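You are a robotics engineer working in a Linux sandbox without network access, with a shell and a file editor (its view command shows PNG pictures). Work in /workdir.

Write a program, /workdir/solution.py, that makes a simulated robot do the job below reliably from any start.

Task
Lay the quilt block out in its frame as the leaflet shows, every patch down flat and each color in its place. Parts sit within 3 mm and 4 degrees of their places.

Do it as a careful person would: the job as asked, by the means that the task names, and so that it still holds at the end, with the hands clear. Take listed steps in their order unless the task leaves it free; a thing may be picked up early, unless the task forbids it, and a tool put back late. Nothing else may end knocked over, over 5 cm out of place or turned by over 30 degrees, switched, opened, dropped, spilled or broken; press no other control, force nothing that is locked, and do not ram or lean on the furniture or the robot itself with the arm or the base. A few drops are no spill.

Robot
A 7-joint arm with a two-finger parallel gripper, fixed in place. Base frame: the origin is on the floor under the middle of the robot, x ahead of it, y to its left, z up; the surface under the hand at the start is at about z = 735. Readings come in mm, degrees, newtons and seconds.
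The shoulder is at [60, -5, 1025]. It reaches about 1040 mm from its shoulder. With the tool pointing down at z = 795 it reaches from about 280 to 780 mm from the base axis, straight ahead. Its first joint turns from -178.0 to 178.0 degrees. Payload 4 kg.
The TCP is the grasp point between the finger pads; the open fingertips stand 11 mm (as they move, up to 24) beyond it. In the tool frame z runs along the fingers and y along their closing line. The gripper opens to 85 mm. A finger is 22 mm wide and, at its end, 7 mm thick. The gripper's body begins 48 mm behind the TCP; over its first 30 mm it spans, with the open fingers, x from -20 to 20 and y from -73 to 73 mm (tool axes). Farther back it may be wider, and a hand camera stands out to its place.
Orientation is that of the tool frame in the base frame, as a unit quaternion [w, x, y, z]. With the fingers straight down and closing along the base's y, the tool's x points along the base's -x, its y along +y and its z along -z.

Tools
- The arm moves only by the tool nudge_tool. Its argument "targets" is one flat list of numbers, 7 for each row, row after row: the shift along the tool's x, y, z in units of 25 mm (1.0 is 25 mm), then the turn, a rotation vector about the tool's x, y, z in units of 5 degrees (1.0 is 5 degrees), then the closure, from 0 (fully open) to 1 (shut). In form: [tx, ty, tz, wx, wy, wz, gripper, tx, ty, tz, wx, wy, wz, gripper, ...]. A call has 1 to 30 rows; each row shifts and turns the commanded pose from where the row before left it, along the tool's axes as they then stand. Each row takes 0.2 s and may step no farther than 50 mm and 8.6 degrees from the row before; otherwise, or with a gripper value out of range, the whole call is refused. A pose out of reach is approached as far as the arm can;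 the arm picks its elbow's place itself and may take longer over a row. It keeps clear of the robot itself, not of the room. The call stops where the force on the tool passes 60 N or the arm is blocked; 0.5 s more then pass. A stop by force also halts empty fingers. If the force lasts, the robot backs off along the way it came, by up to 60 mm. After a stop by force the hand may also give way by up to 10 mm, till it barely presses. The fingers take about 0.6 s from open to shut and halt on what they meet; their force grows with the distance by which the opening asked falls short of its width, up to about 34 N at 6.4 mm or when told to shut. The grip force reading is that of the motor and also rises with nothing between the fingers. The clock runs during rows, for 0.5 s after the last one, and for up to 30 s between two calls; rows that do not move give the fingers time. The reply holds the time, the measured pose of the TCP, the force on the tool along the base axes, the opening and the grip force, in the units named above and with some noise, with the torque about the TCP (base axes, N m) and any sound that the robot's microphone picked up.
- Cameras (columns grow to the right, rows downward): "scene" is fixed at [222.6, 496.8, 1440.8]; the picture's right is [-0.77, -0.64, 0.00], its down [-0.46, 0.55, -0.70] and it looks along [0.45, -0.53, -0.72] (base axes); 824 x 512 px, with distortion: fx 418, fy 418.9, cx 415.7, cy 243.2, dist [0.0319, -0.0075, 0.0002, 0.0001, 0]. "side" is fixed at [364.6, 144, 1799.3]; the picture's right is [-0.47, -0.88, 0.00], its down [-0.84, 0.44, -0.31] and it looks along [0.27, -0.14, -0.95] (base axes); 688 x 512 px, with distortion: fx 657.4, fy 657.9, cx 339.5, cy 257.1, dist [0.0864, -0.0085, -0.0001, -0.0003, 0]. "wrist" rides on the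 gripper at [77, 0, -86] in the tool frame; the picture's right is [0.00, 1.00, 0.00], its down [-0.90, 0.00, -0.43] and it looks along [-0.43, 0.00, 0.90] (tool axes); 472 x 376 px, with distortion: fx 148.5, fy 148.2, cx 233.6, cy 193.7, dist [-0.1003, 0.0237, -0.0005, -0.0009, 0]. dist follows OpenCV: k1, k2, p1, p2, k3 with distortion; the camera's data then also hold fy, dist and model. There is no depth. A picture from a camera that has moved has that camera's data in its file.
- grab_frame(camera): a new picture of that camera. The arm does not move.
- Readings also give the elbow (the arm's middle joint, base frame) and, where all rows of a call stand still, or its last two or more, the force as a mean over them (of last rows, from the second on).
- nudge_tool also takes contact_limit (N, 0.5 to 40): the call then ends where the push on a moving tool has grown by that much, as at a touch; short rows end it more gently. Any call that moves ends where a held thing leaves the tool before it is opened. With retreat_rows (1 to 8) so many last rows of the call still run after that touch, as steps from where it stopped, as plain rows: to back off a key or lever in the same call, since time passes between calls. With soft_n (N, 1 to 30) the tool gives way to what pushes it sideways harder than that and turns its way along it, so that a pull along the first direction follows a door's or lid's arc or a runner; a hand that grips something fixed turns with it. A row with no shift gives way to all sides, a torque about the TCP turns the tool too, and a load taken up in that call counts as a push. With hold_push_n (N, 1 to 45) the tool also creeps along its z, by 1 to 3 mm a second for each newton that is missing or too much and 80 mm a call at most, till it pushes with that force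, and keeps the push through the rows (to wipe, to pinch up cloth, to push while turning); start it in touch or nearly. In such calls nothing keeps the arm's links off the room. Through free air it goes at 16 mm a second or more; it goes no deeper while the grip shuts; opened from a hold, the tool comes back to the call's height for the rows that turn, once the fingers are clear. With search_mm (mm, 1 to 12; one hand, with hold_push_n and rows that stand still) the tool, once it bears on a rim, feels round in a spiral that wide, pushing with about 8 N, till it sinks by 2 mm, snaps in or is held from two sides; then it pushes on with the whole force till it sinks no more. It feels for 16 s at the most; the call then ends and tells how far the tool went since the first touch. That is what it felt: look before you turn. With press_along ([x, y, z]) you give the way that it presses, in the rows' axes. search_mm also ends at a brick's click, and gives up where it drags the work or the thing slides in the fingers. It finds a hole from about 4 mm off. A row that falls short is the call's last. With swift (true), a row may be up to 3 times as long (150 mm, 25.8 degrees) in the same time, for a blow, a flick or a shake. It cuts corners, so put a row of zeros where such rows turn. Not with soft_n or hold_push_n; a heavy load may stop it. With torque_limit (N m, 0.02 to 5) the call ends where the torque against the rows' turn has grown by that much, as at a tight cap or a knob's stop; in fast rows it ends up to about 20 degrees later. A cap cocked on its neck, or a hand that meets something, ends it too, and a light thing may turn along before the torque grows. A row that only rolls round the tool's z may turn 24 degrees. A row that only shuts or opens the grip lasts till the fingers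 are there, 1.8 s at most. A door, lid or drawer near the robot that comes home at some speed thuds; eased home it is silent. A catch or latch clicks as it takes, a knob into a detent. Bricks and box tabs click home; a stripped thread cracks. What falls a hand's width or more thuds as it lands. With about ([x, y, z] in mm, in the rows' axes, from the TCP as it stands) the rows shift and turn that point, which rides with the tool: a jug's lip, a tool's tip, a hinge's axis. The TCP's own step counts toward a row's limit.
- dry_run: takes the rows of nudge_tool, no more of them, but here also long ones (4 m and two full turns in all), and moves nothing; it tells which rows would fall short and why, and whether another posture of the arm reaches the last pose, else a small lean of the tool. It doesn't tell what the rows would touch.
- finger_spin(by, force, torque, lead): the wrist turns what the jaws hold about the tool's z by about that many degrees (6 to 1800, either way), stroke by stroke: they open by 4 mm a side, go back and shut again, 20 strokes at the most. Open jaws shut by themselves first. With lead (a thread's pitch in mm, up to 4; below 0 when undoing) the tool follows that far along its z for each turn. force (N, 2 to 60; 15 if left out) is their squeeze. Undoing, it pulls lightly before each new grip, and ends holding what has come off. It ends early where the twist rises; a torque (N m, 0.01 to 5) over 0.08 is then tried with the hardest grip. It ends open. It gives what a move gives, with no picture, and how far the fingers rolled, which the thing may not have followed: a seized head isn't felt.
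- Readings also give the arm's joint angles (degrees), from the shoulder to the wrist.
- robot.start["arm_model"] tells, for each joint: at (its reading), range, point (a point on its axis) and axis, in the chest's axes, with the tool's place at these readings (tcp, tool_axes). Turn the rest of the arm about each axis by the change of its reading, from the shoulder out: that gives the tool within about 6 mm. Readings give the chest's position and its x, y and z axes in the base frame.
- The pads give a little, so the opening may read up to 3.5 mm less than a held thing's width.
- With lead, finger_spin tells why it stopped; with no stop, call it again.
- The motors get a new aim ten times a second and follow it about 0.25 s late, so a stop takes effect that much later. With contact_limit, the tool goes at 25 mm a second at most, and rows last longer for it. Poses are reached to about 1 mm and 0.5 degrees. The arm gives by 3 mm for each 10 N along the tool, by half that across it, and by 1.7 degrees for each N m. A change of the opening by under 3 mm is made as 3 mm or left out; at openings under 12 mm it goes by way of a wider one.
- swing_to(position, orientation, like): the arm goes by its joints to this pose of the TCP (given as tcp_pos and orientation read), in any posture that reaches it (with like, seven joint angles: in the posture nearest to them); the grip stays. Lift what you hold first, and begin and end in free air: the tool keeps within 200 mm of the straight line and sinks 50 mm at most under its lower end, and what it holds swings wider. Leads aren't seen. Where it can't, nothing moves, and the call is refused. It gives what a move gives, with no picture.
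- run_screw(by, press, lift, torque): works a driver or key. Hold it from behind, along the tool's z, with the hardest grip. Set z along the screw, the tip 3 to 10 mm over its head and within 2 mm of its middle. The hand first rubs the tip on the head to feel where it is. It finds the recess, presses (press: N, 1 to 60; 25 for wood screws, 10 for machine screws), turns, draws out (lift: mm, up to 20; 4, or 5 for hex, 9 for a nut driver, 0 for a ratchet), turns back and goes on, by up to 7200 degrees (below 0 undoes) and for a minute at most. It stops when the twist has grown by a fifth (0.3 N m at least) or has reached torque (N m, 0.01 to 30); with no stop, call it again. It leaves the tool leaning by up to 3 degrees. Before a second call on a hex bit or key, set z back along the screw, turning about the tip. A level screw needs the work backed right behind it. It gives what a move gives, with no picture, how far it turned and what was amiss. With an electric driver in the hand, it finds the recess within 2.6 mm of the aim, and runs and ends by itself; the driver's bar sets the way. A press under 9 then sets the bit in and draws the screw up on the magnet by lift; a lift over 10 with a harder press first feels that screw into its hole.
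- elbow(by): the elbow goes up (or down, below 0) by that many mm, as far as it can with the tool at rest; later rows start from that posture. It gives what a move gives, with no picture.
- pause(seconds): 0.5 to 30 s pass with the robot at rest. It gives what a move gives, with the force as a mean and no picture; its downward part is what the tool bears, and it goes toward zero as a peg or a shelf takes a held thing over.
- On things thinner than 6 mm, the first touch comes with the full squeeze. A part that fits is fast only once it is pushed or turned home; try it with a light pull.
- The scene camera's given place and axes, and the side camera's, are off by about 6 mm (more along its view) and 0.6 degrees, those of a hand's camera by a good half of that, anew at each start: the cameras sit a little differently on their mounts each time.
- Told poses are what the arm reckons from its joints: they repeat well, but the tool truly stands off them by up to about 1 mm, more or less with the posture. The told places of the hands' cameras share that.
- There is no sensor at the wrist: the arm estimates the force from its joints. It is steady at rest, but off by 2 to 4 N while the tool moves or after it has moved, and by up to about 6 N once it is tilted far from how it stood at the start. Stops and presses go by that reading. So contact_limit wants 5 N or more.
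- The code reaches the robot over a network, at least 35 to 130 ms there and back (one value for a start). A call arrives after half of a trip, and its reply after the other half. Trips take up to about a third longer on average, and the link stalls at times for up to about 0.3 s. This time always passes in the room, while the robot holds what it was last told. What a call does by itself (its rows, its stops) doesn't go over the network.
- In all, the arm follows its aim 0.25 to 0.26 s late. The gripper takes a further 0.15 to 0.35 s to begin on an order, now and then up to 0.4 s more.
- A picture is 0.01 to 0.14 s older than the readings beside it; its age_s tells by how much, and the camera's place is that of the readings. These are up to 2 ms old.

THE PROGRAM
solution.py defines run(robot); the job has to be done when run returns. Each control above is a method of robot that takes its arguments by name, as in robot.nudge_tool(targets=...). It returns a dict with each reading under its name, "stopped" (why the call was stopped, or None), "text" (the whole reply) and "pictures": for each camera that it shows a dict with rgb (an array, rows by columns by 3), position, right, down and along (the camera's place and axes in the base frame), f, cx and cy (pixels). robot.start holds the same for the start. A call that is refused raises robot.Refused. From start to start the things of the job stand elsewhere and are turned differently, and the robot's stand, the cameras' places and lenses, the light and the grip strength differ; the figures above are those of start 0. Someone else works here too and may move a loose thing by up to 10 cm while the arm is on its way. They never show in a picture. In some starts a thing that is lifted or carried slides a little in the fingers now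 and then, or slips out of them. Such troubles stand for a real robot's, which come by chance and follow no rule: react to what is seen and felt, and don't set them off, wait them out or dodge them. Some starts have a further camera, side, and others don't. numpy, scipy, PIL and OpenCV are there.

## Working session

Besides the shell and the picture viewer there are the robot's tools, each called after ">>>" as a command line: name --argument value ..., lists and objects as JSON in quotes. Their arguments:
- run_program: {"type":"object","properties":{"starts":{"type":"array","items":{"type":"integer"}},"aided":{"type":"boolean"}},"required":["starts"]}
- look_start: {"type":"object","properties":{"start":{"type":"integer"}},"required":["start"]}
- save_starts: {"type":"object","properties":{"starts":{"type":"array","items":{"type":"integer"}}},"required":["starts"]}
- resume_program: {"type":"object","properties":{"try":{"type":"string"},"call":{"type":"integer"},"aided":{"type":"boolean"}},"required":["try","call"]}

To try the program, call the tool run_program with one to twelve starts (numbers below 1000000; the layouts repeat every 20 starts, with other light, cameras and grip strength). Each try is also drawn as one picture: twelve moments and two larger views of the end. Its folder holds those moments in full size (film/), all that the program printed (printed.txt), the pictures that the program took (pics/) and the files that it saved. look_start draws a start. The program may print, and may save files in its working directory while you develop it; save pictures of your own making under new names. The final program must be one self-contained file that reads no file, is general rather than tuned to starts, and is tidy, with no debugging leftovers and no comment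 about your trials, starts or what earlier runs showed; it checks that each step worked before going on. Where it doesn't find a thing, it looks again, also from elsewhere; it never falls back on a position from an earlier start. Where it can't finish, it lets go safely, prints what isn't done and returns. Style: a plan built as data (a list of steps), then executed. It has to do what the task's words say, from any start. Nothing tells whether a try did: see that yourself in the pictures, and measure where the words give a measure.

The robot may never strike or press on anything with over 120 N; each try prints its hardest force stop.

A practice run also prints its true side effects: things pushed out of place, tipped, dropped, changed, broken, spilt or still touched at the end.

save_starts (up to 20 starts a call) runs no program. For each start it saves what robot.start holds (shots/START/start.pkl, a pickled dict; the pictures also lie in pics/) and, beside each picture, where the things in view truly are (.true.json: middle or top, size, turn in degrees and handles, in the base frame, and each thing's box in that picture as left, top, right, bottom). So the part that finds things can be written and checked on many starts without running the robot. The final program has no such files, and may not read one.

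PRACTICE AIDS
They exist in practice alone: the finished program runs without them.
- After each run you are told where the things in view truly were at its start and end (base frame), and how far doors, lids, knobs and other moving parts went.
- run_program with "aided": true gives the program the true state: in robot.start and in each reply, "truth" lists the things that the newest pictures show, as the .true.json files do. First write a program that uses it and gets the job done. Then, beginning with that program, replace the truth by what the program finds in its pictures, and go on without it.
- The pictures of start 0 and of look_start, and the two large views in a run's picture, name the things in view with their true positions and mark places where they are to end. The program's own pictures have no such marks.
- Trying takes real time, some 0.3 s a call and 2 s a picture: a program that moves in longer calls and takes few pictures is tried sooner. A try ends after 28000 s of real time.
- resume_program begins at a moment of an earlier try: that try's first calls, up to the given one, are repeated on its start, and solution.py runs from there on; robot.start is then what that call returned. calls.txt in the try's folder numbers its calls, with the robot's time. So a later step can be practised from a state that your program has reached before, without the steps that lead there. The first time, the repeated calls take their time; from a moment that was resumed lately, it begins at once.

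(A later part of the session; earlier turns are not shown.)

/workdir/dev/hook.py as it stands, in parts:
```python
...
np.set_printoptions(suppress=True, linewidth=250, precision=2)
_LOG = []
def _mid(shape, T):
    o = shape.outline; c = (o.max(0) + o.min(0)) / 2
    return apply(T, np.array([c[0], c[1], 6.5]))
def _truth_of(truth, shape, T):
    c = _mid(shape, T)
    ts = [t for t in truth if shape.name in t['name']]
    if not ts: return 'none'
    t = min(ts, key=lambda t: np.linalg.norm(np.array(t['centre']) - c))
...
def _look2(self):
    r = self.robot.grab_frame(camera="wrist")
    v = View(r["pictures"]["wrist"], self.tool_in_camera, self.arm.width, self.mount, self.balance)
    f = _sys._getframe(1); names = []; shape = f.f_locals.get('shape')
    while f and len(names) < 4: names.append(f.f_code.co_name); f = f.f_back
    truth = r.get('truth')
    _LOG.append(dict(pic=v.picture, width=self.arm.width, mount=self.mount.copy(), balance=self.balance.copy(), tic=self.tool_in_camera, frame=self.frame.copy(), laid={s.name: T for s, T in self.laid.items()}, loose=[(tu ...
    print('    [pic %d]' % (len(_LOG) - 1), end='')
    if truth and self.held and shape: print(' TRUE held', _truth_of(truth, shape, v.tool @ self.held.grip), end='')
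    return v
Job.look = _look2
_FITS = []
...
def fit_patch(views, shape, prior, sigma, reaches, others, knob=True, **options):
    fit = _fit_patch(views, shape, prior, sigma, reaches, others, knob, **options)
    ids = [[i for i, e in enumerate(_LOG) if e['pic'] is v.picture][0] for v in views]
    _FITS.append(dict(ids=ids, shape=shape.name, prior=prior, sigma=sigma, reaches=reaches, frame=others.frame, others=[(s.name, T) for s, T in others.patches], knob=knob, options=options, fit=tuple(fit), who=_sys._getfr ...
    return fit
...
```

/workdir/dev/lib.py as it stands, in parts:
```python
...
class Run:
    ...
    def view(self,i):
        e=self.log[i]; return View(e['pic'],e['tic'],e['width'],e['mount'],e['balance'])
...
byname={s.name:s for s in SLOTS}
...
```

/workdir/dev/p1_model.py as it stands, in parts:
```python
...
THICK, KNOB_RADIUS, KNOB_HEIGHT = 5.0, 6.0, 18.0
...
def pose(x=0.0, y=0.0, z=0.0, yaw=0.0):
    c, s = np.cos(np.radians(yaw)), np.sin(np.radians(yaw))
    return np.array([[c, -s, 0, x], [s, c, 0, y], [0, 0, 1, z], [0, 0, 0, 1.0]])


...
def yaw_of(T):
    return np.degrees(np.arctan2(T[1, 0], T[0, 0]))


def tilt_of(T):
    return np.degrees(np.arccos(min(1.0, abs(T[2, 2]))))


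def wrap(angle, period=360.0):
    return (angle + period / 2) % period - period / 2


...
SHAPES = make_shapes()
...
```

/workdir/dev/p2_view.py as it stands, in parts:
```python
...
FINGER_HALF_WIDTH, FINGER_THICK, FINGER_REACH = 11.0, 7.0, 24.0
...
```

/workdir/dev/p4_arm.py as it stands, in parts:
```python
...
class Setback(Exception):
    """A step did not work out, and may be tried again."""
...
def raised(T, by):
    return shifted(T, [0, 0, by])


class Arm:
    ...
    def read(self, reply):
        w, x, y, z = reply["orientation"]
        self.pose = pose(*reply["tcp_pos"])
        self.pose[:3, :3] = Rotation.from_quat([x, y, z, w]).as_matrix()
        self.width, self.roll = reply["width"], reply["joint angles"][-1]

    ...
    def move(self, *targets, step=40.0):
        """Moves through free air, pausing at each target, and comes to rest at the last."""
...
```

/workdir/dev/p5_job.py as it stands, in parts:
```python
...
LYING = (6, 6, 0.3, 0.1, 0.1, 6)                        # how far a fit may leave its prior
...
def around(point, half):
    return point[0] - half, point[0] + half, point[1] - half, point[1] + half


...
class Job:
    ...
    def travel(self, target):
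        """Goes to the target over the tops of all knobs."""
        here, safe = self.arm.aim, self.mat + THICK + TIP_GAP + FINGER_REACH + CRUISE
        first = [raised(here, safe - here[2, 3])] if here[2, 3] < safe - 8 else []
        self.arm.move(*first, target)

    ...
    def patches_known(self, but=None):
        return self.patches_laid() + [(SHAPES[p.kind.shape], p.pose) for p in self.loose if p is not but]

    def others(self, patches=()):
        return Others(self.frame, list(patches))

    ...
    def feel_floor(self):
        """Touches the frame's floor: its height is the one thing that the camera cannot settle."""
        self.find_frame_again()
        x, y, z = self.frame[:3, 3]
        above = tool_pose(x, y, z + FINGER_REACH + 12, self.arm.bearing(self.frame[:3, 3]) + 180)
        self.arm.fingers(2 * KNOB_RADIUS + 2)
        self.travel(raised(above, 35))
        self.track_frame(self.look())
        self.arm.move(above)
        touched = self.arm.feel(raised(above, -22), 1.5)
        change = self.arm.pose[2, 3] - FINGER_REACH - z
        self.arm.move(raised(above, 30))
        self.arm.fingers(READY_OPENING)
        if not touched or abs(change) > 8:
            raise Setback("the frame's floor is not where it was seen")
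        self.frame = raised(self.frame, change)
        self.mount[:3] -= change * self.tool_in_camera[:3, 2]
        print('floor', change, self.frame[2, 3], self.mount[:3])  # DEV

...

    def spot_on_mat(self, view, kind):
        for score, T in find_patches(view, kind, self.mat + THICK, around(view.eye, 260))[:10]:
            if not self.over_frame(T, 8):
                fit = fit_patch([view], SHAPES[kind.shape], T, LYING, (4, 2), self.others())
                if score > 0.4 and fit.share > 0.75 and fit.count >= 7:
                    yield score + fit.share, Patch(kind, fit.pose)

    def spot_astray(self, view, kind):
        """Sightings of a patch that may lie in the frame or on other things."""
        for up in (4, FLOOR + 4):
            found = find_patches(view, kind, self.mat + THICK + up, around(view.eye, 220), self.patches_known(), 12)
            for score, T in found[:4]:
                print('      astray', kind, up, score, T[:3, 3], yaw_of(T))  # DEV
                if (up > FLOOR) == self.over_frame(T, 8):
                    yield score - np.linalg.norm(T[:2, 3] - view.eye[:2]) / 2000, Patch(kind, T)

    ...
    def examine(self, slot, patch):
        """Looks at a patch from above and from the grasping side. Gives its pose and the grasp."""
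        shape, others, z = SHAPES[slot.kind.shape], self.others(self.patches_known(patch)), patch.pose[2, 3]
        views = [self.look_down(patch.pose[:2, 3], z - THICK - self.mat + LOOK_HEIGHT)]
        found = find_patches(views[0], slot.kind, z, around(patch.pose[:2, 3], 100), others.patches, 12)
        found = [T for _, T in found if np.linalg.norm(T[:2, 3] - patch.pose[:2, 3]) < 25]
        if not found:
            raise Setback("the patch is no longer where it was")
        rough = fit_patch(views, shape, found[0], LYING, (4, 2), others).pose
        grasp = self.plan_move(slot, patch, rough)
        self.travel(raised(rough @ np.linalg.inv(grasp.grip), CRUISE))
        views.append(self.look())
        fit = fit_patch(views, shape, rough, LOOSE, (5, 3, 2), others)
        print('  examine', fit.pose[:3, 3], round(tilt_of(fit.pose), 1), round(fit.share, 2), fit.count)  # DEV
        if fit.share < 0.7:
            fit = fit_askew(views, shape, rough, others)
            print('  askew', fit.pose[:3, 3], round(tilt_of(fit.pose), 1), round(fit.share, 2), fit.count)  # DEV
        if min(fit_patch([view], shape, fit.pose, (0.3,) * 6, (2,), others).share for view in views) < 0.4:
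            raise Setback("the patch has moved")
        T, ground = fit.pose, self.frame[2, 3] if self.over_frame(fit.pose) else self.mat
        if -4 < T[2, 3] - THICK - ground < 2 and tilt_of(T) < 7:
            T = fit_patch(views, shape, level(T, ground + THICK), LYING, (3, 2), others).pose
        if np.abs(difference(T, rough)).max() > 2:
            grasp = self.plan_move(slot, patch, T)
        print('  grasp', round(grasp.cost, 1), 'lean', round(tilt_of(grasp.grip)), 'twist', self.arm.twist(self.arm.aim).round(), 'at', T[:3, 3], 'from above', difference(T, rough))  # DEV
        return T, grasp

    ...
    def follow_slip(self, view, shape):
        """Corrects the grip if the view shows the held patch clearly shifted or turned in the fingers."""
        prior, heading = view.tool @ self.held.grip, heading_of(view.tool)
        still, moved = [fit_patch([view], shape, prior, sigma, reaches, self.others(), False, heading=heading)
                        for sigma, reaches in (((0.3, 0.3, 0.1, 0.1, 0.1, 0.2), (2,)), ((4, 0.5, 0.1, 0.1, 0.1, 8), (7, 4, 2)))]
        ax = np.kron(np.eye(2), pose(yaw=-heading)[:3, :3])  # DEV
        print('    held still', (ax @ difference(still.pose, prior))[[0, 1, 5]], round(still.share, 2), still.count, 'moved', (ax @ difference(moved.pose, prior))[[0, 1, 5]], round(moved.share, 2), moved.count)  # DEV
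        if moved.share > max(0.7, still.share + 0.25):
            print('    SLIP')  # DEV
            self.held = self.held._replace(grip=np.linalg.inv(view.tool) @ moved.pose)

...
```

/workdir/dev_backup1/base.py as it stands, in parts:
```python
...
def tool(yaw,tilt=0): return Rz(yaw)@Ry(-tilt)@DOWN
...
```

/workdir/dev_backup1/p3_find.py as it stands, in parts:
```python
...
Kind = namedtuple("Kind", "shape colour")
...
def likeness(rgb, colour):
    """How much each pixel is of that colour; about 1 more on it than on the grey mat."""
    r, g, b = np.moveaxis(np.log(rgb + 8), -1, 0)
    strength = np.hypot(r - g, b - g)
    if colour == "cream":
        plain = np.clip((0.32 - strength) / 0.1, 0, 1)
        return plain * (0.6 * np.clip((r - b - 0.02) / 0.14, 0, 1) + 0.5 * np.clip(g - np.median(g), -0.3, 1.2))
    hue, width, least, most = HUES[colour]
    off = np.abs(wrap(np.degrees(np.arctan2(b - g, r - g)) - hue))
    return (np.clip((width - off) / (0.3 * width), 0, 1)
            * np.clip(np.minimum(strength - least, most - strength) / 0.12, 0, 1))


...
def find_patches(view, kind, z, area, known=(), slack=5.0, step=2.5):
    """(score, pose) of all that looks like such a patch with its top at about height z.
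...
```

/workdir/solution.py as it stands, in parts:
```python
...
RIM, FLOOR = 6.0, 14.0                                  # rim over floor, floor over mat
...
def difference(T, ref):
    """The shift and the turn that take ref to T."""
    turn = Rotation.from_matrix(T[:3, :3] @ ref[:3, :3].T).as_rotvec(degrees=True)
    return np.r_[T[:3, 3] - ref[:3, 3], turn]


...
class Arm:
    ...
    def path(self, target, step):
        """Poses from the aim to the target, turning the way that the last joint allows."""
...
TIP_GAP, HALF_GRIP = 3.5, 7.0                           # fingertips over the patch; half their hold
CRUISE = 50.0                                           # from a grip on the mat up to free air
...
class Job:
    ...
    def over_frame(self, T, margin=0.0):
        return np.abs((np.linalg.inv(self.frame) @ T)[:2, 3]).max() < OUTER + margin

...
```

```bash
df -h /workdir | tail -1; cd /workdir/dev; python3 - <<'E'
import re
def sub(f,a,b,n=1):
    s=open(f).read(); assert s.count(a)>=1,(f,a); open(f,'w').write(s.replace(a,b) if n==0 else s.replace(a,b,n))
sub('p3_find.py','''    if colour == "cream":
''','''    if colour == "cream on white":
        return np.clip(np.minimum(r - b - 0.11, 0.36 - r + b) / 0.06, 0, 1) * (strength < 0.25)
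    if colour == "cream":
''')
sub('p5_job.py','''    def spot_on_mat(self, view, kind):
        for score, T in find_patches(view, kind, self.mat + THICK, around(view.eye, 260))[:10]:
''','''    def sightings(self, view, kind, z, area, known):
        """What looks like such a patch at about this height, on the mat or in the white frame."""
        if kind.colour == "cream" and z > self.frame[2, 3]:
            kind = kind._replace(colour="cream on white")
        return find_patches(view, kind, z, area, known, 12)

    def spot_on_mat(self, view, kind):
        for score, T in find_patches(view, kind, self.mat + THICK, around(view.eye, 260))[:10]:
''')
sub('p5_job.py','''            found = find_patches(view, kind, self.mat + THICK + up, around(view.eye, 220), self.patches_known(), 12)
''','''            found = self.sightings(view, kind, self.mat + THICK + up, around(view.eye, 220), self.patches_known())
''')
sub('p5_job.py','''        found = find_patches(views[0], slot.kind, z, around(patch.pose[:2, 3], 100), others.patches, 12)
        found = [T for _, T in found if np.linalg.norm(T[:2, 3] - patch.pose[:2, 3]) < 25]
        if not found:
            raise Setback("the patch is no longer where it was")
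        rough = fit_patch(views, shape, found[0], LYING, (4, 2), others).pose
''','''        found = self.sightings(views[0], slot.kind, z, around(patch.pose[:2, 3], 100), others.patches)
        found = [T for _, T in found if np.linalg.norm(T[:2, 3] - patch.pose[:2, 3]) < 25]
        fit = max((fit_patch(views, shape, T, LYING, (4, 2), others) for T in found[:1] + [patch.pose]),
                  key=lambda fit: fit.share)
        if not found and fit.share < 0.8:
            raise Setback("the patch is no longer where it was")
        rough = fit.pose
''')
sub('p5_job.py','''        if -4 < T[2, 3] - THICK - ground < 2 and tilt_of(T) < 7:
''','''        if -5 < T[2, 3] - THICK - ground < (3.5 if tilt_of(T) < 2 else 2) and tilt_of(T) < 7:
''')
sub('p5_job.py','max(0.7, still.share + 0.25)','max(0.5, still.share + 0.27)')
sub('p5_job.py','z + FINGER_REACH + 12,','z + FINGER_REACH + 18,')
sub('p5_job.py','raised(above, -22), 1.5','raised(above, -36), 1.5')
sub('p5_job.py','abs(change) > 8','abs(change) > 15')
sub('p5_job.py','''        self.travel(raised(above, 35))
''','''        self.travel(raised(above, 30))
''')
sub('p5_job.py','''        self.arm.move(raised(above, 30))
''','''        self.arm.move(raised(above, 25))
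''')
sub('hook.py','''_LOG = []
''','''_LOG = []
_DEV = open('dev.txt', 'w'); _print = print
def print(*a, **k):
    _print(*a, **k, file=_DEV, flush=True)
    if str(a[0]).startswith(('The quilt', 'cpu')) or str(a[0]).startswith('Not done') and not _SAID: _print(*a, **k)
    if str(a[0]).startswith('Not done'): _SAID.append(1)
_SAID = []
''')
E
cat > summ.sh <<'E'
#!/bin/bash
for d in /workdir/runs/$1*; do echo "== $(basename $d) $(grep -c '  check' $d/dev.txt) checks, $(grep -c SLIP $d/dev.txt) slips, $(grep -o '^floor [-0-9]*\..' $d/dev.txt) $(tail -n1 $d/calls.txt)"; grep -ho "Setback.*\|Not done.*\|Error.*\|DROP.*" $d/dev.txt | sed "s/Setback in 'lay the //; s/stopped in row.*left the tool.*/dropped/" | cut -c1-150 | awk '/Not done/{n++; if(n>1) next} {print}' | uniq -c; done
E
cat > t24.py <<'E'
from lib import *
# in-frame search for a cream curve that is taken out of the known ones
for name in ('007_start1','007_start3','007_start4','007_start5','007_start6','007_start7','006_start2'):
    R=Run(name); out=[]
    for i,e in enumerate(R.log):
        cur=[n for n in e['laid'] if 'cream' in n]
        if not cur or any('triangle' in n for n in e['laid']) or 'look_down' not in e['who']: continue
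        v=R.view(i); F=e['frame']
        if np.linalg.norm(v.eye[:2]-F[:2,3])>120 or len(out)>9: continue
        n=cur[-1]; T=F@e['laid'][n]
        known=[(SHAPES[byname[m].kind.shape],F@U) for m,U in e['laid'].items() if m!=n]+[(SHAPES[k[0]],U) for k,U in e['loose']]
        f=find_patches(v,Kind('curve','cream on white'),F[2,3]+9,around(v.eye,220),known,12)
        good=[s for s,U in f if np.linalg.norm(U[:2,3]-T[:2,3])<15 and abs(wrap(yaw_of(U)-yaw_of(T)))<15]; bad=[s for s,U in f if np.linalg.norm(U[:2,3]-T[:2,3])>=15 and np.abs(U[:2,3]-F[:2,3]).max()<128]
        out.append('%.2f/%.2f'%(max(good,default=0),max(bad,default=0)))
    print(name,' '.join(out))
E
python3 t24.py
```

```text
/dev/vda        252G  2.7G   79G   4% /
007_start1 0.83/0.27 0.78/0.26 0.80/0.23 0.75/0.79 0.81/0.78 0.76/0.82 0.81/0.80 0.77/0.83 0.80/0.80 0.79/0.82
007_start3 0.78/0.23 0.68/0.00 0.76/0.00 0.78/0.00 0.86/0.74 0.85/0.69 0.82/0.72 0.86/0.71 0.86/0.70 0.80/0.69
007_start4 0.79/0.00 0.76/0.23 0.82/0.00 0.77/0.00 0.85/0.25
007_start5 0.71/0.00 0.67/0.24 0.73/0.66 0.71/0.00 0.83/0.00 0.75/0.00 0.83/0.22
007_start6 0.83/0.26 0.78/0.00 0.85/0.00 0.71/0.82 0.82/0.25 0.85/0.00 0.87/0.00
007_start7 0.83/0.00 0.78/0.00 0.79/0.00 0.82/0.00 0.83/0.24
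006_start2 0.77/0.23 0.64/0.29 0.00/0.71 0.81/0.24 0.75/0.34 0.92/0.26
```

```bash
cd /workdir/dev; cat > drop.py <<'E'

# DEV drop test: opens the fingers on the way, to practise the recovery
_P = 0.35
_rng = None
_lower = Job.lower
def _lower2(self, slot):
    global _rng
    if _rng is None: _rng = np.random.default_rng(int(abs(self.mount[0]) * 1e6))
    if _rng.random() < _P:
        arm = self.arm
        here, safe = arm.aim, self.mat + THICK + TIP_GAP + FINGER_REACH + CRUISE
        target = raised(self.frame @ self.held.goal @ np.linalg.inv(self.held.grip), CRUISE - FLOOR)
        arm.move(raised(here, safe - here[2, 3]))
        poses = [*arm.path(target, 40.0), target, target]
        near = [i for i, T in enumerate(poses) if self.over_frame(T, 40)]
        k = max(0, _rng.choice(near) - 2)
        rows = []
        for i, T in enumerate(poses[-30:]):
            change = difference(np.linalg.inv(arm.aim) @ T, np.eye(4))
            rows += [*(change[:3] / 25), *(change[3:] / 5), 1.0 if i < k else 1 - 25 / 85]
            arm.aim = T
        if len(poses) <= 30:
            arm.closure = 1 - 25 / 85
            arm.read(self.robot.nudge_tool(targets=[float(v) for v in rows]))
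            print('DROP', slot.name, (np.linalg.inv(self.frame) @ poses[min(k + 2, len(poses) - 1)])[:2, 3].round())
            raise Setback("test drop")
        arm.aim = raised(here, safe - here[2, 3])
    return _lower(self, slot)
Job.lower = _lower2
E
python3 - <<'E'
s=open('/workdir/dev/hook.py').read()
s=s.replace('''    return v
Job.look''','''    for t in truth or []:
        if 'patch' in t['name'] and not (self.held and np.linalg.norm(np.array(t['centre'])[:2] - v.tool[:2, 3]) < 40) and (t['tilt'] > 2 or t['centre'][2] not in (755, 756, 769, 770)):
            key = (t['name'], tuple(np.round(np.array(t['centre']) / 3)))
            if key not in _ODD: _ODD.add(key); print('\\nODD', t['name'], t['centre'], 'yaw', t['yaw'], 'tilt', t['tilt'], t['foot_top_z'], 'pic', len(_LOG) - 1)
    return v
_ODD = set()
Job.look''')
open('/workdir/dev/hook.py','w').write(s)
s=open('/workdir/dev/summ.sh').read().replace('DROP.*','DROP.*\\|ODD.*').replace("| cut -c1-150","| grep -v 'test drop' | cut -c1-150")
open('/workdir/dev/summ.sh','w').write(s)
E
cat > build.sh <<'E'
#!/bin/bash
cd /workdir/dev
if [ "$1" = final ]; then cat p[0-9]_*.py | grep -v '# DEV' > ../solution.py; elif [ "$1" = drop ]; then cat p[0-9]_*.py hook.py drop.py > ../solution.py; else cat p[0-9]_*.py hook.py > ../solution.py; fi
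python3 -c "import ast;ast.parse(open('/workdir/solution.py').read())"; wc -l ../solution.py
E
./build.sh drop
```

```text
1364 ../solution.py
```

>>> run_program --starts '[0,1,3,8,9,22,24,25]' --aided true

```text
start 0: the program ran to its end; ended at 581 s after 303 calls; force stops 0; side effects: none; picture: runs/008_start0/film.png
truly, at the start (base frame, mm): block frame middle [630.0, 0.0, 754.0], turned -90.0 degrees; large square patch middle [742.0, -360.0, 755.0], turned -86.0 degrees; triangle patch middle [656.0, 316.0, 755.0], turned 2.0 degrees; cream curve patch middle [596.0, 215.0, 755.0], turned -92.0 degrees; navy arch patch middle [745.0, 215.0, 755.0], turned -88.0 degrees; corner square patch middle [750.0, 335.0, 755.0], turned -85.0 degrees; triangle patch middle [535.0, -339.0, 755.0], turned -2.0 degrees; cream curve patch middle [531.0, 215.0, 755.0], turned -87.0 degrees; navy arch patch middle [670.0, 216.0, 755.0], turned -93.0 degrees; corner square patch middle [640.0, -325.0, 755.0], turned -94.0 degrees; triangle patch middle [536.0, 340.0, 755.0], turned -93.0 degrees; cream curve patch middle [596.0, -215.0, 755.0], turned -88.0 degrees; navy arch patch middle [745.0, -214.0, 755.0], turned -92.0 degrees; corner square patch middle [680.0, 395.0, 755.0], turned -96.0 degrees; triangle patch middle [534.0, -390.0, 755.0], turned -178.0 degrees; cream curve patch middle [531.0, -215.0, 755.0], turned -93.0 degrees
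truly, at the end (base frame, mm): block frame middle [630.0, 0.0, 754.0], turned -90.0 degrees; large square patch middle [742.0, -360.0, 755.0], turned -86.0 degrees; triangle patch middle [656.0, 316.0, 755.0], turned 2.0 degrees; cream curve patch middle [596.0, 215.0, 755.0], turned -92.0 degrees; navy arch patch middle [745.0, 215.0, 755.0], turned -88.0 degrees; corner square patch middle [550.0, 80.0, 769.0], turned -90.0 degrees; triangle patch middle [535.0, -339.0, 755.0], turned -2.0 degrees; cream curve patch middle [531.0, 215.0, 755.0], turned -87.0 degrees; navy arch patch middle [536.0, 14.0, 778.0], turned 127.0 degrees; corner square patch middle [710.0, 80.0, 769.0], turned -90.0 degrees; triangle patch middle [536.0, 340.0, 755.0], turned -93.0 degrees; cream curve patch middle [596.0, -215.0, 755.0], turned -88.0 degrees; navy arch patch middle [712.0, 0.0, 769.0], turned -90.0 degrees; corner square patch middle [710.0, -80.0, 769.0], turned 180.0 degrees; triangle patch middle [534.0, -390.0, 755.0], turned -178.0 degrees; cream curve patch middle [531.0, -215.0, 755.0], turned -93.0 degrees
Not done: lay the near navy arch
cpu 89.07110045200001 wall 502.6284327507019

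start 1: the program ran to its end; ended at 779 s after 412 calls; force stops 0; side effects: none; picture: runs/008_start1/film.png
truly, at the start (base frame, mm): block frame middle [630.0, 0.0, 754.0], turned -90.0 degrees; large square patch middle [742.0, -360.0, 755.0], turned -86.0 degrees; triangle patch middle [656.0, 316.0, 755.0], turned 2.0 degrees; cream curve patch middle [596.0, 215.0, 755.0], turned -92.0 degrees; navy arch patch middle [745.0, 215.0, 755.0], turned -88.0 degrees; corner square patch middle [750.0, 335.0, 755.0], turned -85.0 degrees; triangle patch middle [535.0, -339.0, 755.0], turned -2.0 degrees; cream curve patch middle [531.0, 215.0, 755.0], turned -87.0 degrees; navy arch patch middle [670.0, 216.0, 755.0], turned -93.0 degrees; corner square patch middle [640.0, -325.0, 755.0], turned -94.0 degrees; triangle patch middle [536.0, 340.0, 755.0], turned -93.0 degrees; cream curve patch middle [596.0, -215.0, 755.0], turned -88.0 degrees; navy arch patch middle [745.0, -214.0, 755.0], turned -92.0 degrees; corner square patch middle [680.0, 395.0, 755.0], turned -96.0 degrees; triangle patch middle [534.0, -390.0, 755.0], turned -178.0 degrees; cream curve patch middle [531.0, -215.0, 755.0], turned -93.0 degrees
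truly, at the end (base frame, mm): block frame middle [630.0, 0.0, 754.0], turned -90.0 degrees; large square patch middle [742.0, -360.0, 755.0], turned -86.0 degrees; triangle patch middle [656.0, 316.0, 755.0], turned 2.0 degrees; cream curve patch middle [589.0, 136.0, 757.0], turned 106.0 degrees; navy arch patch middle [712.0, 0.0, 769.0], turned -90.0 degrees; corner square patch middle [550.0, 80.0, 769.0], turned -90.0 degrees; triangle patch middle [535.0, -339.0, 755.0], turned -2.0 degrees; cream curve patch middle [691.0, 200.0, 755.0], turned -95.0 degrees; navy arch patch middle [630.0, -81.0, 769.0], turned -180.0 degrees; corner square patch middle [550.0, -80.0, 769.0], turned -90.0 degrees; triangle patch middle [536.0, 340.0, 755.0], turned -93.0 degrees; cream curve patch middle [630.0, 69.0, 769.0], turned 0.0 degrees; navy arch patch middle [630.0, 82.0, 769.0], turned 0.0 degrees; corner square patch middle [710.0, -80.0, 769.0], turned -90.0 degrees; triangle patch middle [534.0, -390.0, 755.0], turned -178.0 degrees; cream curve patch middle [700.0, 0.0, 769.0], turned -90.0 degrees
Not done: lay the near cream curve
cpu 97.620796761 wall 638.5098707675934

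start 3: the program ran to its end; ended at 707 s after 483 calls; force stops 0; side effects: none; picture: runs/008_start3/film.png
truly, at the start (base frame, mm): block frame middle [630.0, 0.0, 754.0], turned -90.0 degrees; large square patch middle [742.0, -360.0, 755.0], turned -86.0 degrees; triangle patch middle [656.0, 316.0, 755.0], turned 2.0 degrees; cream curve patch middle [596.0, 215.0, 755.0], turned -92.0 degrees; navy arch patch middle [745.0, 215.0, 755.0], turned -88.0 degrees; corner square patch middle [750.0, 335.0, 755.0], turned -85.0 degrees; triangle patch middle [535.0, -339.0, 755.0], turned -2.0 degrees; cream curve patch middle [531.0, 215.0, 755.0], turned -87.0 degrees; navy arch patch middle [670.0, 216.0, 755.0], turned -93.0 degrees; corner square patch middle [640.0, -325.0, 755.0], turned -94.0 degrees; triangle patch middle [536.0, 340.0, 755.0], turned -93.0 degrees; cream curve patch middle [596.0, -215.0, 755.0], turned -88.0 degrees; navy arch patch middle [745.0, -214.0, 755.0], turned -92.0 degrees; corner square patch middle [680.0, 395.0, 755.0], turned -96.0 degrees; triangle patch middle [534.0, -390.0, 755.0], turned -178.0 degrees; cream curve patch middle [531.0, -215.0, 755.0], turned -93.0 degrees
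truly, at the end (base frame, mm): block frame middle [631.0, 1.0, 754.0], turned -90.0 degrees; large square patch middle [632.0, 0.0, 769.0], turned -45.0 degrees; triangle patch middle [602.0, 29.0, 769.0], turned 90.0 degrees; cream curve patch middle [631.0, -69.0, 769.0], turned 180.0 degrees; navy arch patch middle [712.0, 1.0, 769.0], turned -90.0 degrees; corner square patch middle [552.0, 81.0, 769.0], turned -90.0 degrees; triangle patch middle [661.0, 30.0, 769.0], turned 0.0 degrees; cream curve patch middle [700.0, 1.0, 769.0], turned -90.0 degrees; navy arch patch middle [631.0, -81.0, 769.0], turned 180.0 degrees; corner square patch middle [711.0, 80.0, 769.0], turned -90.0 degrees; triangle patch middle [661.0, -29.0, 769.0], turned -90.0 degrees; cream curve patch middle [561.0, 1.0, 769.0], turned 89.0 degrees; navy arch patch middle [631.0, 82.0, 769.0], turned 0.0 degrees; corner square patch middle [710.0, -80.0, 769.0], turned 180.0 degrees; triangle patch middle [602.0, -29.0, 769.0], turned 180.0 degrees; cream curve patch middle [631.0, 70.0, 769.0], turned 0.0 degrees
The quilt block is laid out.
cpu 31.648193851 wall 586.2634541988373

start 8: the program ran to its end; ended at 188 s after 87 calls; force stops 0; side effects: none; picture: runs/008_start8/film.png
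truly, at the start (base frame, mm): block frame middle [630.0, 0.0, 754.0], turned -90.0 degrees; large square patch middle [742.0, -360.0, 755.0], turned -86.0 degrees; triangle patch middle [656.0, 315.0, 755.0], turned 2.0 degrees; cream curve patch middle [596.0, 215.0, 755.0], turned -92.0 degrees; navy arch patch middle [745.0, 215.0, 755.0], turned -88.0 degrees; corner square patch middle [750.0, 335.0, 755.0], turned -85.0 degrees; triangle patch middle [535.0, -339.0, 755.0], turned -2.0 degrees; cream curve patch middle [531.0, 215.0, 755.0], turned -87.0 degrees; navy arch patch middle [670.0, 216.0, 755.0], turned -93.0 degrees; corner square patch middle [640.0, -325.0, 755.0], turned -94.0 degrees; triangle patch middle [536.0, 340.0, 755.0], turned -93.0 degrees; cream curve patch middle [596.0, -215.0, 755.0], turned -88.0 degrees; navy arch patch middle [745.0, -215.0, 755.0], turned -92.0 degrees; corner square patch middle [680.0, 395.0, 755.0], turned -96.0 degrees; triangle patch middle [534.0, -390.0, 755.0], turned -178.0 degrees; cream curve patch middle [531.0, -215.0, 755.0], turned -93.0 degrees
truly, at the end (base frame, mm): block frame middle [630.0, 0.0, 754.0], turned -90.0 degrees; large square patch middle [742.0, -360.0, 755.0], turned -86.0 degrees; triangle patch middle [656.0, 315.0, 755.0], turned 2.0 degrees; cream curve patch middle [596.0, 215.0, 755.0], turned -92.0 degrees; navy arch patch middle [745.0, 215.0, 755.0], turned -88.0 degrees; corner square patch middle [750.0, 335.0, 755.0], turned -85.0 degrees; triangle patch middle [535.0, -339.0, 755.0], turned -2.0 degrees; cream curve patch middle [531.0, 215.0, 755.0], turned -87.0 degrees; navy arch patch middle [670.0, 216.0, 755.0], turned -93.0 degrees; corner square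 patch middle [640.0, -325.0, 755.0], turned -94.0 degrees; triangle patch middle [536.0, 340.0, 755.0], turned -93.0 degrees; cream curve patch middle [596.0, -215.0, 755.0], turned -88.0 degrees; navy arch patch middle [745.0, -215.0, 755.0], turned -92.0 degrees; corner square patch middle [680.0, 395.0, 755.0], turned -96.0 degrees; triangle patch middle [534.0, -390.0, 755.0], turned -178.0 degrees; cream curve patch middle [531.0, -215.0, 755.0], turned -93.0 degrees
Not done: lay the near left pink corner square
cpu 36.481752225 wall 167.54736137390137

start 9: the program ran to its end; ended at 1040 s after 607 calls; force stops 0; side effects: none; picture: runs/008_start9/film.png
truly, at the start (base frame, mm): block frame middle [630.0, 0.0, 754.0], turned -90.0 degrees; large square patch middle [742.0, -360.0, 755.0], turned -86.0 degrees; triangle patch middle [656.0, 316.0, 755.0], turned 2.0 degrees; cream curve patch middle [596.0, 215.0, 755.0], turned -92.0 degrees; navy arch patch middle [745.0, 215.0, 755.0], turned -88.0 degrees; corner square patch middle [750.0, 335.0, 755.0], turned -85.0 degrees; triangle patch middle [535.0, -339.0, 755.0], turned -2.0 degrees; cream curve patch middle [531.0, 215.0, 755.0], turned -87.0 degrees; navy arch patch middle [670.0, 216.0, 755.0], turned -93.0 degrees; corner square patch middle [640.0, -325.0, 755.0], turned -94.0 degrees; triangle patch middle [536.0, 340.0, 755.0], turned -93.0 degrees; cream curve patch middle [596.0, -215.0, 755.0], turned -88.0 degrees; navy arch patch middle [745.0, -214.0, 755.0], turned -92.0 degrees; corner square patch middle [680.0, 395.0, 755.0], turned -96.0 degrees; triangle patch middle [534.0, -390.0, 755.0], turned -178.0 degrees; cream curve patch middle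 [531.0, -215.0, 755.0], turned -93.0 degrees
truly, at the end (base frame, mm): block frame middle [631.0, 0.0, 754.0], turned -90.0 degrees; large square patch middle [742.0, -360.0, 755.0], turned -86.0 degrees; triangle patch middle [656.0, 316.0, 755.0], turned 2.0 degrees; cream curve patch middle [596.0, 215.0, 755.0], turned -92.0 degrees; navy arch patch middle [712.0, -1.0, 769.0], turned -90.0 degrees; corner square patch middle [710.0, -80.0, 769.0], turned -90.0 degrees; triangle patch middle [536.0, -339.0, 755.0], turned -2.0 degrees; cream curve patch middle [700.0, -1.0, 769.0], turned -90.0 degrees; navy arch patch middle [631.0, -82.0, 769.0], turned 180.0 degrees; corner square patch middle [710.0, 79.0, 769.0], turned -90.0 degrees; triangle patch middle [536.0, 340.0, 755.0], turned -93.0 degrees; cream curve patch middle [579.0, -121.0, 772.0], turned -1.0 degrees; navy arch patch middle [631.0, 81.0, 769.0], turned 0.0 degrees; corner square patch middle [551.0, 80.0, 769.0], turned -90.0 degrees; triangle patch middle [534.0, -390.0, 755.0], turned -178.0 degrees; cream curve patch middle [631.0, 69.0, 769.0], turned 0.0 degrees
Not done: lay the near cream curve
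cpu 123.69905520399999 wall 866.6900501251221

start 22: the program ran to its end; ended at 1093 s after 629 calls; force stops 0; side effects: none; picture: runs/008_start22/film.png
truly, at the start (base frame, mm): block frame middle [630.0, 0.0, 754.0], turned -90.0 degrees; large square patch middle [742.0, -360.0, 755.0], turned -86.0 degrees; triangle patch middle [656.0, 316.0, 755.0], turned 2.0 degrees; cream curve patch middle [596.0, 215.0, 755.0], turned -92.0 degrees; navy arch patch middle [745.0, 215.0, 755.0], turned -88.0 degrees; corner square patch middle [750.0, 335.0, 755.0], turned -85.0 degrees; triangle patch middle [535.0, -339.0, 755.0], turned -2.0 degrees; cream curve patch middle [531.0, 215.0, 755.0], turned -87.0 degrees; navy arch patch middle [670.0, 216.0, 755.0], turned -93.0 degrees; corner square patch middle [640.0, -325.0, 755.0], turned -94.0 degrees; triangle patch middle [536.0, 340.0, 755.0], turned -93.0 degrees; cream curve patch middle [596.0, -215.0, 755.0], turned -88.0 degrees; navy arch patch middle [745.0, -214.0, 755.0], turned -92.0 degrees; corner square patch middle [680.0, 395.0, 755.0], turned -96.0 degrees; triangle patch middle [534.0, -390.0, 755.0], turned -178.0 degrees; cream curve patch middle [531.0, -215.0, 755.0], turned -93.0 degrees
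truly, at the end (base frame, mm): block frame middle [630.0, 0.0, 754.0], turned -90.0 degrees; large square patch middle [631.0, 0.0, 769.0], turned -44.0 degrees; triangle patch middle [600.0, 30.0, 769.0], turned 90.0 degrees; cream curve patch middle [630.0, -69.0, 769.0], turned 180.0 degrees; navy arch patch middle [630.0, 82.0, 769.0], turned 0.0 degrees; corner square patch middle [551.0, 80.0, 769.0], turned -89.0 degrees; triangle patch middle [660.0, 30.0, 769.0], turned 0.0 degrees; cream curve patch middle [700.0, 0.0, 769.0], turned -90.0 degrees; navy arch patch middle [630.0, -81.0, 769.0], turned -180.0 degrees; corner square patch middle [709.0, 80.0, 769.0], turned -90.0 degrees; triangle patch middle [660.0, -29.0, 769.0], turned -90.0 degrees; cream curve patch middle [561.0, 0.0, 769.0], turned 90.0 degrees; navy arch patch middle [712.0, 0.0, 769.0], turned -90.0 degrees; corner square patch middle [710.0, -79.0, 769.0], turned -180.0 degrees; triangle patch middle [601.0, -29.0, 769.0], turned -180.0 degrees; cream curve patch middle [630.0, 70.0, 769.0], turned 0.0 degrees
The quilt block is laid out.
cpu 102.67617478700001 wall 899.9270548820496

start 24: the program ran to its end; ended at 1154 s after 680 calls; force stops 0; side effects: none; picture: runs/008_start24/film.png
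truly, at the start (base frame, mm): block frame middle [630.0, 0.0, 754.0], turned -90.0 degrees; large square patch middle [742.0, -360.0, 755.0], turned -86.0 degrees; triangle patch middle [656.0, 316.0, 755.0], turned 2.0 degrees; cream curve patch middle [596.0, 215.0, 755.0], turned -92.0 degrees; navy arch patch middle [745.0, 215.0, 755.0], turned -88.0 degrees; corner square patch middle [750.0, 335.0, 755.0], turned -85.0 degrees; triangle patch middle [535.0, -339.0, 755.0], turned -2.0 degrees; cream curve patch middle [531.0, 215.0, 755.0], turned -87.0 degrees; navy arch patch middle [670.0, 216.0, 755.0], turned -93.0 degrees; corner square patch middle [640.0, -325.0, 755.0], turned -94.0 degrees; triangle patch middle [536.0, 340.0, 755.0], turned -93.0 degrees; cream curve patch middle [596.0, -215.0, 755.0], turned -88.0 degrees; navy arch patch middle [745.0, -214.0, 755.0], turned -92.0 degrees; corner square patch middle [680.0, 395.0, 755.0], turned -96.0 degrees; triangle patch middle [534.0, -390.0, 755.0], turned -178.0 degrees; cream curve patch middle [531.0, -215.0, 755.0], turned -93.0 degrees
truly, at the end (base frame, mm): block frame middle [630.0, 0.0, 754.0], turned -90.0 degrees; large square patch middle [630.0, 0.0, 769.0], turned -44.0 degrees; triangle patch middle [600.0, 30.0, 769.0], turned 90.0 degrees; cream curve patch middle [631.0, -69.0, 769.0], turned -180.0 degrees; navy arch patch middle [630.0, -81.0, 769.0], turned -180.0 degrees; corner square patch middle [550.0, 80.0, 769.0], turned -90.0 degrees; triangle patch middle [659.0, 29.0, 769.0], turned 0.0 degrees; cream curve patch middle [699.0, 0.0, 769.0], turned -90.0 degrees; navy arch patch middle [548.0, 0.0, 769.0], turned 90.0 degrees; corner square patch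 middle [710.0, 80.0, 769.0], turned -90.0 degrees; triangle patch middle [660.0, -29.0, 769.0], turned -90.0 degrees; cream curve patch middle [630.0, 70.0, 769.0], turned -1.0 degrees; navy arch patch middle [630.0, 82.0, 769.0], turned 0.0 degrees; corner square patch middle [710.0, -80.0, 769.0], turned 180.0 degrees; triangle patch middle [601.0, -30.0, 769.0], turned 180.0 degrees; cream curve patch middle [560.0, 0.0, 769.0], turned 90.0 degrees
The quilt block is laid out.
cpu 148.787898634 wall 963.6191129684448

start 25: the program ran to its end; ended at 870 s after 528 calls; force stops 0; side effects: none; picture: runs/008_start25/film.png
truly, at the start (base frame, mm): block frame middle [630.0, 0.0, 754.0], turned -90.0 degrees; large square patch middle [742.0, -360.0, 755.0], turned -86.0 degrees; triangle patch middle [656.0, 315.0, 755.0], turned 2.0 degrees; cream curve patch middle [596.0, 215.0, 755.0], turned -92.0 degrees; navy arch patch middle [745.0, 215.0, 755.0], turned -88.0 degrees; corner square patch middle [750.0, 335.0, 755.0], turned -85.0 degrees; triangle patch middle [535.0, -339.0, 755.0], turned -2.0 degrees; cream curve patch middle [531.0, 215.0, 755.0], turned -87.0 degrees; navy arch patch middle [670.0, 216.0, 755.0], turned -93.0 degrees; corner square patch middle [640.0, -325.0, 755.0], turned -94.0 degrees; triangle patch middle [536.0, 340.0, 755.0], turned -93.0 degrees; cream curve patch middle [596.0, -215.0, 755.0], turned -88.0 degrees; navy arch patch middle [745.0, -215.0, 755.0], turned -92.0 degrees; corner square patch middle [680.0, 395.0, 755.0], turned -96.0 degrees; triangle patch middle [534.0, -390.0, 755.0], turned -178.0 degrees; cream curve patch middle [531.0, -215.0, 755.0], turned -93.0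 degrees
truly, at the end (base frame, mm): block frame middle [630.0, 0.0, 754.0], turned -90.0 degrees; large square patch middle [630.0, 0.0, 769.0], turned -45.0 degrees; triangle patch middle [600.0, 30.0, 769.0], turned 90.0 degrees; cream curve patch middle [630.0, -70.0, 769.0], turned 180.0 degrees; navy arch patch middle [712.0, 0.0, 769.0], turned -90.0 degrees; corner square patch middle [550.0, 80.0, 769.0], turned -90.0 degrees; triangle patch middle [659.0, 29.0, 769.0], turned -1.0 degrees; cream curve patch middle [700.0, 0.0, 769.0], turned -90.0 degrees; navy arch patch middle [630.0, -82.0, 769.0], turned 180.0 degrees; corner square patch middle [550.0, -80.0, 769.0], turned -90.0 degrees; triangle patch middle [659.0, -30.0, 769.0], turned -90.0 degrees; cream curve patch middle [560.0, -1.0, 769.0], turned 90.0 degrees; navy arch patch middle [630.0, 82.0, 769.0], turned 0.0 degrees; corner square patch middle [710.0, -80.0, 769.0], turned -90.0 degrees; triangle patch middle [600.0, -30.0, 769.0], turned 180.0 degrees; cream curve patch middle [631.0, 70.0, 769.0], turned 0.0 degrees
The quilt block is laid out.
cpu 69.550518466 wall 714.5071392059326
```

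```bash
cd /workdir/dev; ./summ.sh 008 | sed 's/patch //; s/\.0\b//g' | cut -c1-125
```

```text
== 008_start0 6 checks, 0 slips, floor -3.6 303 580.5 s nudge_tool
      1 DROP far left teal corner square [  46. -123.]
      1 ODD corner square [666, -173, 761] yaw -93 tilt 0 [750, 773] pic 11
      1 DROP near left pink corner square [-83.  79.]
      1 ODD corner square [553, 78, 772] yaw -101 tilt 8 [758, 787] pic 21
      1 near left pink corner square': the lay askew and has to be taken anew
      1 DROP near left pink corner square [-80.  79.]
      1 ODD corner square [559, 78, 772] yaw -75 tilt 8 [758, 787] pic 31
      1 near left pink corner square': the lay askew and has to be taken anew
      1 DROP near navy arch [-82.  14.]
      1 ODD navy arch [536, 14, 778] yaw 127 tilt 116 [751, 805] pic 67
      5 near navy arch': the arm fell short of a pose
      1 near navy arch': the has moved
      1 near navy arch': the arm fell short of a pose
      1 Setback in clearing the hand: the arm fell short of a pose
      1 Not done: lay the near navy arch
== 008_start1 10 checks, 0 slips, floor -1.6 412 778.8 s nudge_tool
      1 DROP near left pink corner square [-26. 148.]
      1 ODD corner square [641, 201, 759] yaw -82 tilt 6 [744, 774] pic 16
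      1 near left pink corner square': the lay askew and has to be taken anew
      1 DROP near right teal corner square [-79. -80.]
      1 DROP far cream curve [ 8. 77.]
      1 ODD cream curve [615, 136, 771] yaw -95 tilt 17 [744, 799] pic 67
      1 far cream curve': the lay askew and has to be taken anew
      1 DROP near cream curve [-55.  89.]
      1 DROP near cream curve [-60.  84.]
      1 ODD cream curve [589, 136, 757] yaw 106 tilt 160 [728, 786] pic 90
      6 near cream curve': the fingers did not find the knob
      1 Not done: lay the near cream curve
== 008_start22 19 checks, 0 slips, floor -0 629 1093.3 s nudge_tool
      1 DROP far right pink corner square [ 76. -60.]
      1 DROP far navy arch [90. -0.]
      1 ODD navy arch [720, 32, 783] yaw -99 tilt 35 [757, 808] pic 37
      1 far navy arch': the lay askew and has to be taken anew
      1 DROP left navy arch [ 0. 91.]
      1 left navy arch': the lay askew and has to be taken anew
      1 DROP left cream curve [-0. 68.]
      1 ODD cream curve [632, 67, 772] yaw 0 tilt 8 [756, 787] pic 81
      1 left cream curve': the lay askew and has to be taken anew
      1 DROP left cream curve [ 0. 68.]
      1 ODD cream curve [620, 21, 768] yaw -21 tilt 104 [754, 782] pic 90
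      2 left cream curve': the fingers met something on their way down
      1 ODD cream curve [620, 24, 769] yaw -20 tilt 90 [758, 781] pic 100
      1 left cream curve': the lay askew and has to be taken anew
      1 ODD cream curve [622, -193, 755] yaw -21 tilt 90 [744, 767] pic 105
      1 near cream curve': the fingers did not find the knob
      1 DROP near cream curve [ -27. -106.]
      1 ODD cream curve [616, -175, 754] yaw 1 tilt 104 [740, 768] pic 119
      1 near cream curve': the fingers met something on their way down
      1 near cream curve': the lay askew and has to be taken anew
== 008_start24 18 checks, 2 slips, floor 2.7 680 1153.5 s nudge_tool
      1 DROP far left teal corner square [70. 25.]
      2 DROP far left teal corner square [80. 79.]
      1 DROP far right pink corner square [72. 18.]
      1 ODD corner square [677, 81, 774] yaw -175 tilt 11 [758, 789] pic 41
      1 far right pink corner square': the lay askew and has to be taken anew
      1 DROP far right pink corner square [ 75. -97.]
      1 ODD corner square [681, -167, 761] yaw 179 tilt 0 [750, 773] pic 50
      1 DROP left navy arch [-0. 90.]
      1 DROP right navy arch [ -0. -90.]
      1 ODD navy arch [642, -48, 773] yaw -170 tilt 3 [758, 788] pic 81
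      1 right navy arch': the lay askew and has to be taken anew
      1 DROP far cream curve [-15. 108.]
      1 ODD cream curve [589, 170, 756] yaw -83 tilt 90 [739, 772] pic 96
      1 far cream curve': the fingers did not find the knob
      1 far cream curve': the arm fell short of a pose
      1 ODD cream curve [583, 173, 755] yaw -77 tilt 90 [740, 771] pic 101
      1 far cream curve': the fingers did not find the knob
      1 ODD cream curve [584, 171, 755] yaw -78 tilt 91 [739, 771] pic 106
      2 far cream curve': the fingers did not find the knob
      1 ODD cream curve [583, 171, 755] yaw -78 tilt 91 [739, 772] pic 116
      1 far cream curve': the lay askew and has to be taken anew
      1 DROP left cream curve [-46. -62.]
      1 ODD cream curve [566, -128, 775] yaw -84 tilt 23 [741, 808] pic 133
      1 left cream curve': the lay askew and has to be taken anew
      1 DROP near right pink triangle [-39. -39.]
== 008_start25 18 checks, 0 slips, floor 5.7 528 870.1 s nudge_tool
      3 DROP far left teal corner square [80. 80.]
      1 DROP far right pink corner square [68. 99.]
      1 ODD corner square [699, 157, 760] yaw -141 tilt 9 [744, 776] pic 41
      1 far right pink corner square': the lay askew and has to be taken anew
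      1 DROP near cream curve [-55. -89.]
      1 ODD cream curve [576, -97, 775] yaw -2 tilt 0 [764, 787] pic 87
      1 near cream curve': the fingers did not find the knob
      1 ODD cream curve [588, -115, 775] yaw -7 tilt 0 [764, 787] pic 92
      1 DROP right cream curve [-19.  85.]
      1 ODD cream curve [606, 142, 770] yaw -124 tilt 16 [744, 795] pic 102
      1 right cream curve': the lay askew and has to be taken anew
== 008_start3 22 checks, 0 slips, floor 6.6 483 707.5 s nudge_tool
      1 DROP far navy arch [111. 124.]
      1 DROP far navy arch [94. 20.]
      1 ODD navy arch [729, 82, 775] yaw -85 tilt 0 [764, 787] pic 41
      1 DROP near left teal triangle [-11. 146.]
== 008_start8 1 checks, 0 slips, floor 6.5 87 187.8 s nudge_tool
      8 near left pink corner square': the arm fell short of a pose
      1 Setback in clearing the hand: the arm fell short of a pose
      1 Not done: lay the near left pink corner square
== 008_start9 13 checks, 1 slips, floor 6.1 607 1040.4 s nudge_tool
      1 DROP far left teal corner square [ 57. -49.]
      1 ODD corner square [676, -112, 775] yaw -95 tilt 0 [764, 787] pic 11
      1 DROP near right teal corner square [-80. -80.]
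      1 DROP far right pink corner square [95. 87.]
      1 ODD corner square [730, 177, 761] yaw -85 tilt 11 [744, 778] pic 36
      1 far right pink corner square': the lay askew and has to be taken anew
      1 DROP far right pink corner square [ 80. -80.]
      1 ODD corner square [705, -85, 773] yaw -97 tilt 9 [758, 788] pic 45
      1 far right pink corner square': the lay askew and has to be taken anew
      1 DROP far navy arch [110. 125.]
      1 DROP left navy arch [  97. -152.]
      1 DROP right navy arch [30. 89.]
      1 ODD navy arch [635, 153, 768] yaw -137 tilt 14 [744, 792] pic 88
      1 right navy arch': the lay askew and has to be taken anew
      1 DROP right navy arch [ -0. -91.]
      1 ODD navy arch [632, -80, 773] yaw 178 tilt 3 [758, 787] pic 97
      1 ODD corner square [709, -74, 774] yaw -117 tilt 11 [758, 790] pic 102
      1 right navy arch': the does not go down
      1 ODD corner square [712, -74, 774] yaw -117 tilt 13 [758, 791] pic 103
      1 right navy arch': the does not go down
      1 ODD corner square [716, -74, 775] yaw -116 tilt 13 [758, 793] pic 108
      1 Setback in 'inspect the block after each arch is laid': the is not where it was put
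      1 far right pink corner square': the lay askew and has to be taken anew
      1 DROP near cream curve [ -52. -107.]
      1 ODD cream curve [578, -112, 774] yaw -1 tilt 104 [760, 788] pic 145
      6 near cream curve': the arm fell short of a pose
      1 ODD cream curve [578, -120, 772] yaw -1 tilt 114 [757, 787] pic 160
      1 near cream curve': the fingers met something on their way down
      1 Not done: lay the near cream curve
```

```bash
cd /workdir/runs/008_start8; grep -v "loose" dev.txt | cut -c1-260 | head -40; python3 - <<'E'
import pickle,glob
import numpy as np
for s in sorted(glob.glob('/workdir/shots/*/start.pkl'),key=lambda p:int(p.split('/')[-2])):
    d=pickle.load(open(s,'rb')); print(s.split('/')[-2],d['tcp_pos'],d['joint angles'],d['chest position'],d['elbow'])
E
```

```text
    [pic 0]    [pic 1]    [pic 2]    [pic 3]    [pic 4]    [pic 5]calibrated [-3.5  -1.88 -1.01  0.21  0.14  0.16  0.   -0.6  -0.3 ] [629.54   0.22 751.53] [-0.03  0.1  -0.05] 0.9873595505617978 [1.   1.   1.01]
    [pic 6]    frame [ 0.35 -0.03  0.1   0.01 -0.   -0.  ] 1.0 143 143
floor 6.569638212020777 758.1 [-3.51  0.94 -6.94]
far left teal corner square
    [pic 9]    [pic 10]  examine [ 634.63 -394.8   749.34] 0.3 0.97 37
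  grasp 0.2 lean 0 twist -37.0 at [ 634.66 -394.77  749.21] from above [0.03 0.04 0.12 0.01 0.   0.03]
  width 11.9 [-0.36  0.26 -0.51  0.07  0.08 -0.09]
    [pic 11] TRUE held [ 43.25 256.67 -49.95] yaw 5.2 tilt 0    held still [ 0.17 -0.17 -0.01] 1.0 4 moved [ 0.65 -0.17 -1.14] 1.0 4
    frame [-0.04  0.33  0.26 -0.02 -0.11  0.01] 1.0 158 158
  touch entry [-3.   -2.75] 3.2 off [ 0.21 -0.12  0.2  -0.05  0.1  -0.16] 3.0
  slid [ 0.13 -0.18  0.   -0.    0.   -0.07] z 0.5
    [pic 12]    [pic 13]    frame [ 0.05 -0.24  0.11  0.04  0.02 -0.04] 1.0 129 129
  check [-0.11  0.19 -0.46] 0.97 free [0.   0.21 0.09] 0.97 rise 0.1 OFF [0.72 0.71] [1.01 0.53] crowd 0.16
near left pink corner square
Setback in 'lay the near left pink corner square': the arm fell short of a pose
near left pink corner square
Setback in 'lay the near left pink corner square': the arm fell short of a pose
near left pink corner square
Setback in 'lay the near left pink corner square': the arm fell short of a pose
near left pink corner square
Setback in 'lay the near left pink corner square': the arm fell short of a pose
near left pink corner square
Setback in 'lay the near left pink corner square': the arm fell short of a pose
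near left pink corner square
Setback in 'lay the near left pink corner square': the arm fell short of a pose
near left pink corner square
Setback in 'lay the near left pink corner square': the arm fell short of a pose
near left pink corner square
Setback in 'lay the near left pink corner square': the arm fell short of a pose
Setback in clearing the hand: the arm fell short of a pose
Not done: lay the near left pink corner square
Not done: lay the near right teal corner square
Not done: lay the far right pink corner square
Not done: inspect the block after each corner square is laid
Not done: lay the far navy arch
Not done: lay the left navy arch
Not done: lay the near navy arch
Not done: lay the right navy arch
Not done: inspect the block after each arch is laid
Not done: lay the far cream curve
0 [415.3, -197.5, 1087.8] [-1.0, 14.2, 37.4, 84.8, -8.5, 83.9, -141.6] [-0.1, -0.2, 1024.7] [167.1, -7.7, 1432.1]
1 [454.4, -298.2, 1038.0] [-22.4, 26.8, 24.4, 74.8, -10.8, 80.7, -133.8] [-0.0, -0.0, 1024.9] [235.0, -79.1, 1399.0]
2 [370.4, 272.3, 1080.1] [33.1, 14.5, -10.5, 83.7, 2.6, 82.1, 136.4] [-0.1, 0.0, 1024.8] [150.0, 52.0, 1433.0]
3 [540.9, -53.4, 983.5] [21.0, 30.7, 44.6, 84.7, -22.0, 73.5, -154.2] [-0.1, 0.0, 1025.0] [267.2, 72.0, 1384.1]
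4 [439.4, -320.2, 1045.0] [-29.0, 26.4, 18.8, 73.2, -8.3, 81.7, -132.8] [0.1, -0.1, 1024.7] [223.2, -97.1, 1401.1]
5 [347.4, 299.9, 1089.7] [44.0, 14.3, -2.6, 81.8, 0.7, 84.0, 133.1] [0.2, -0.1, 1024.9] [138.0, 68.1, 1432.9]
6 [432.6, -157.2, 1069.4] [-4.6, 13.2, 23.9, 87.9, -5.4, 80.0, -151.1] [-0.1, 0.2, 1024.7] [158.0, -13.9, 1434.0]
7 [436.1, 138.0, 1023.5] [-17.0, 21.2, -51.3, 93.3, 17.1, 73.7, 142.7] [0.2, -0.0, 1024.9] [198.9, -50.1, 1419.1]
8 [459.6, -18.6, 1023.4] [123.6, -43.1, 85.5, 96.2, 43.0, 88.5, 138.8] [0.1, -0.1, 1024.8] [226.1, -228.7, 1336.0]
9 [449.1, -98.2, 1053.2] [12.2, 14.1, 34.4, 91.1, -8.1, 77.4, -156.7] [0.0, 0.0, 1024.8] [165.0, 16.1, 1432.0]
```

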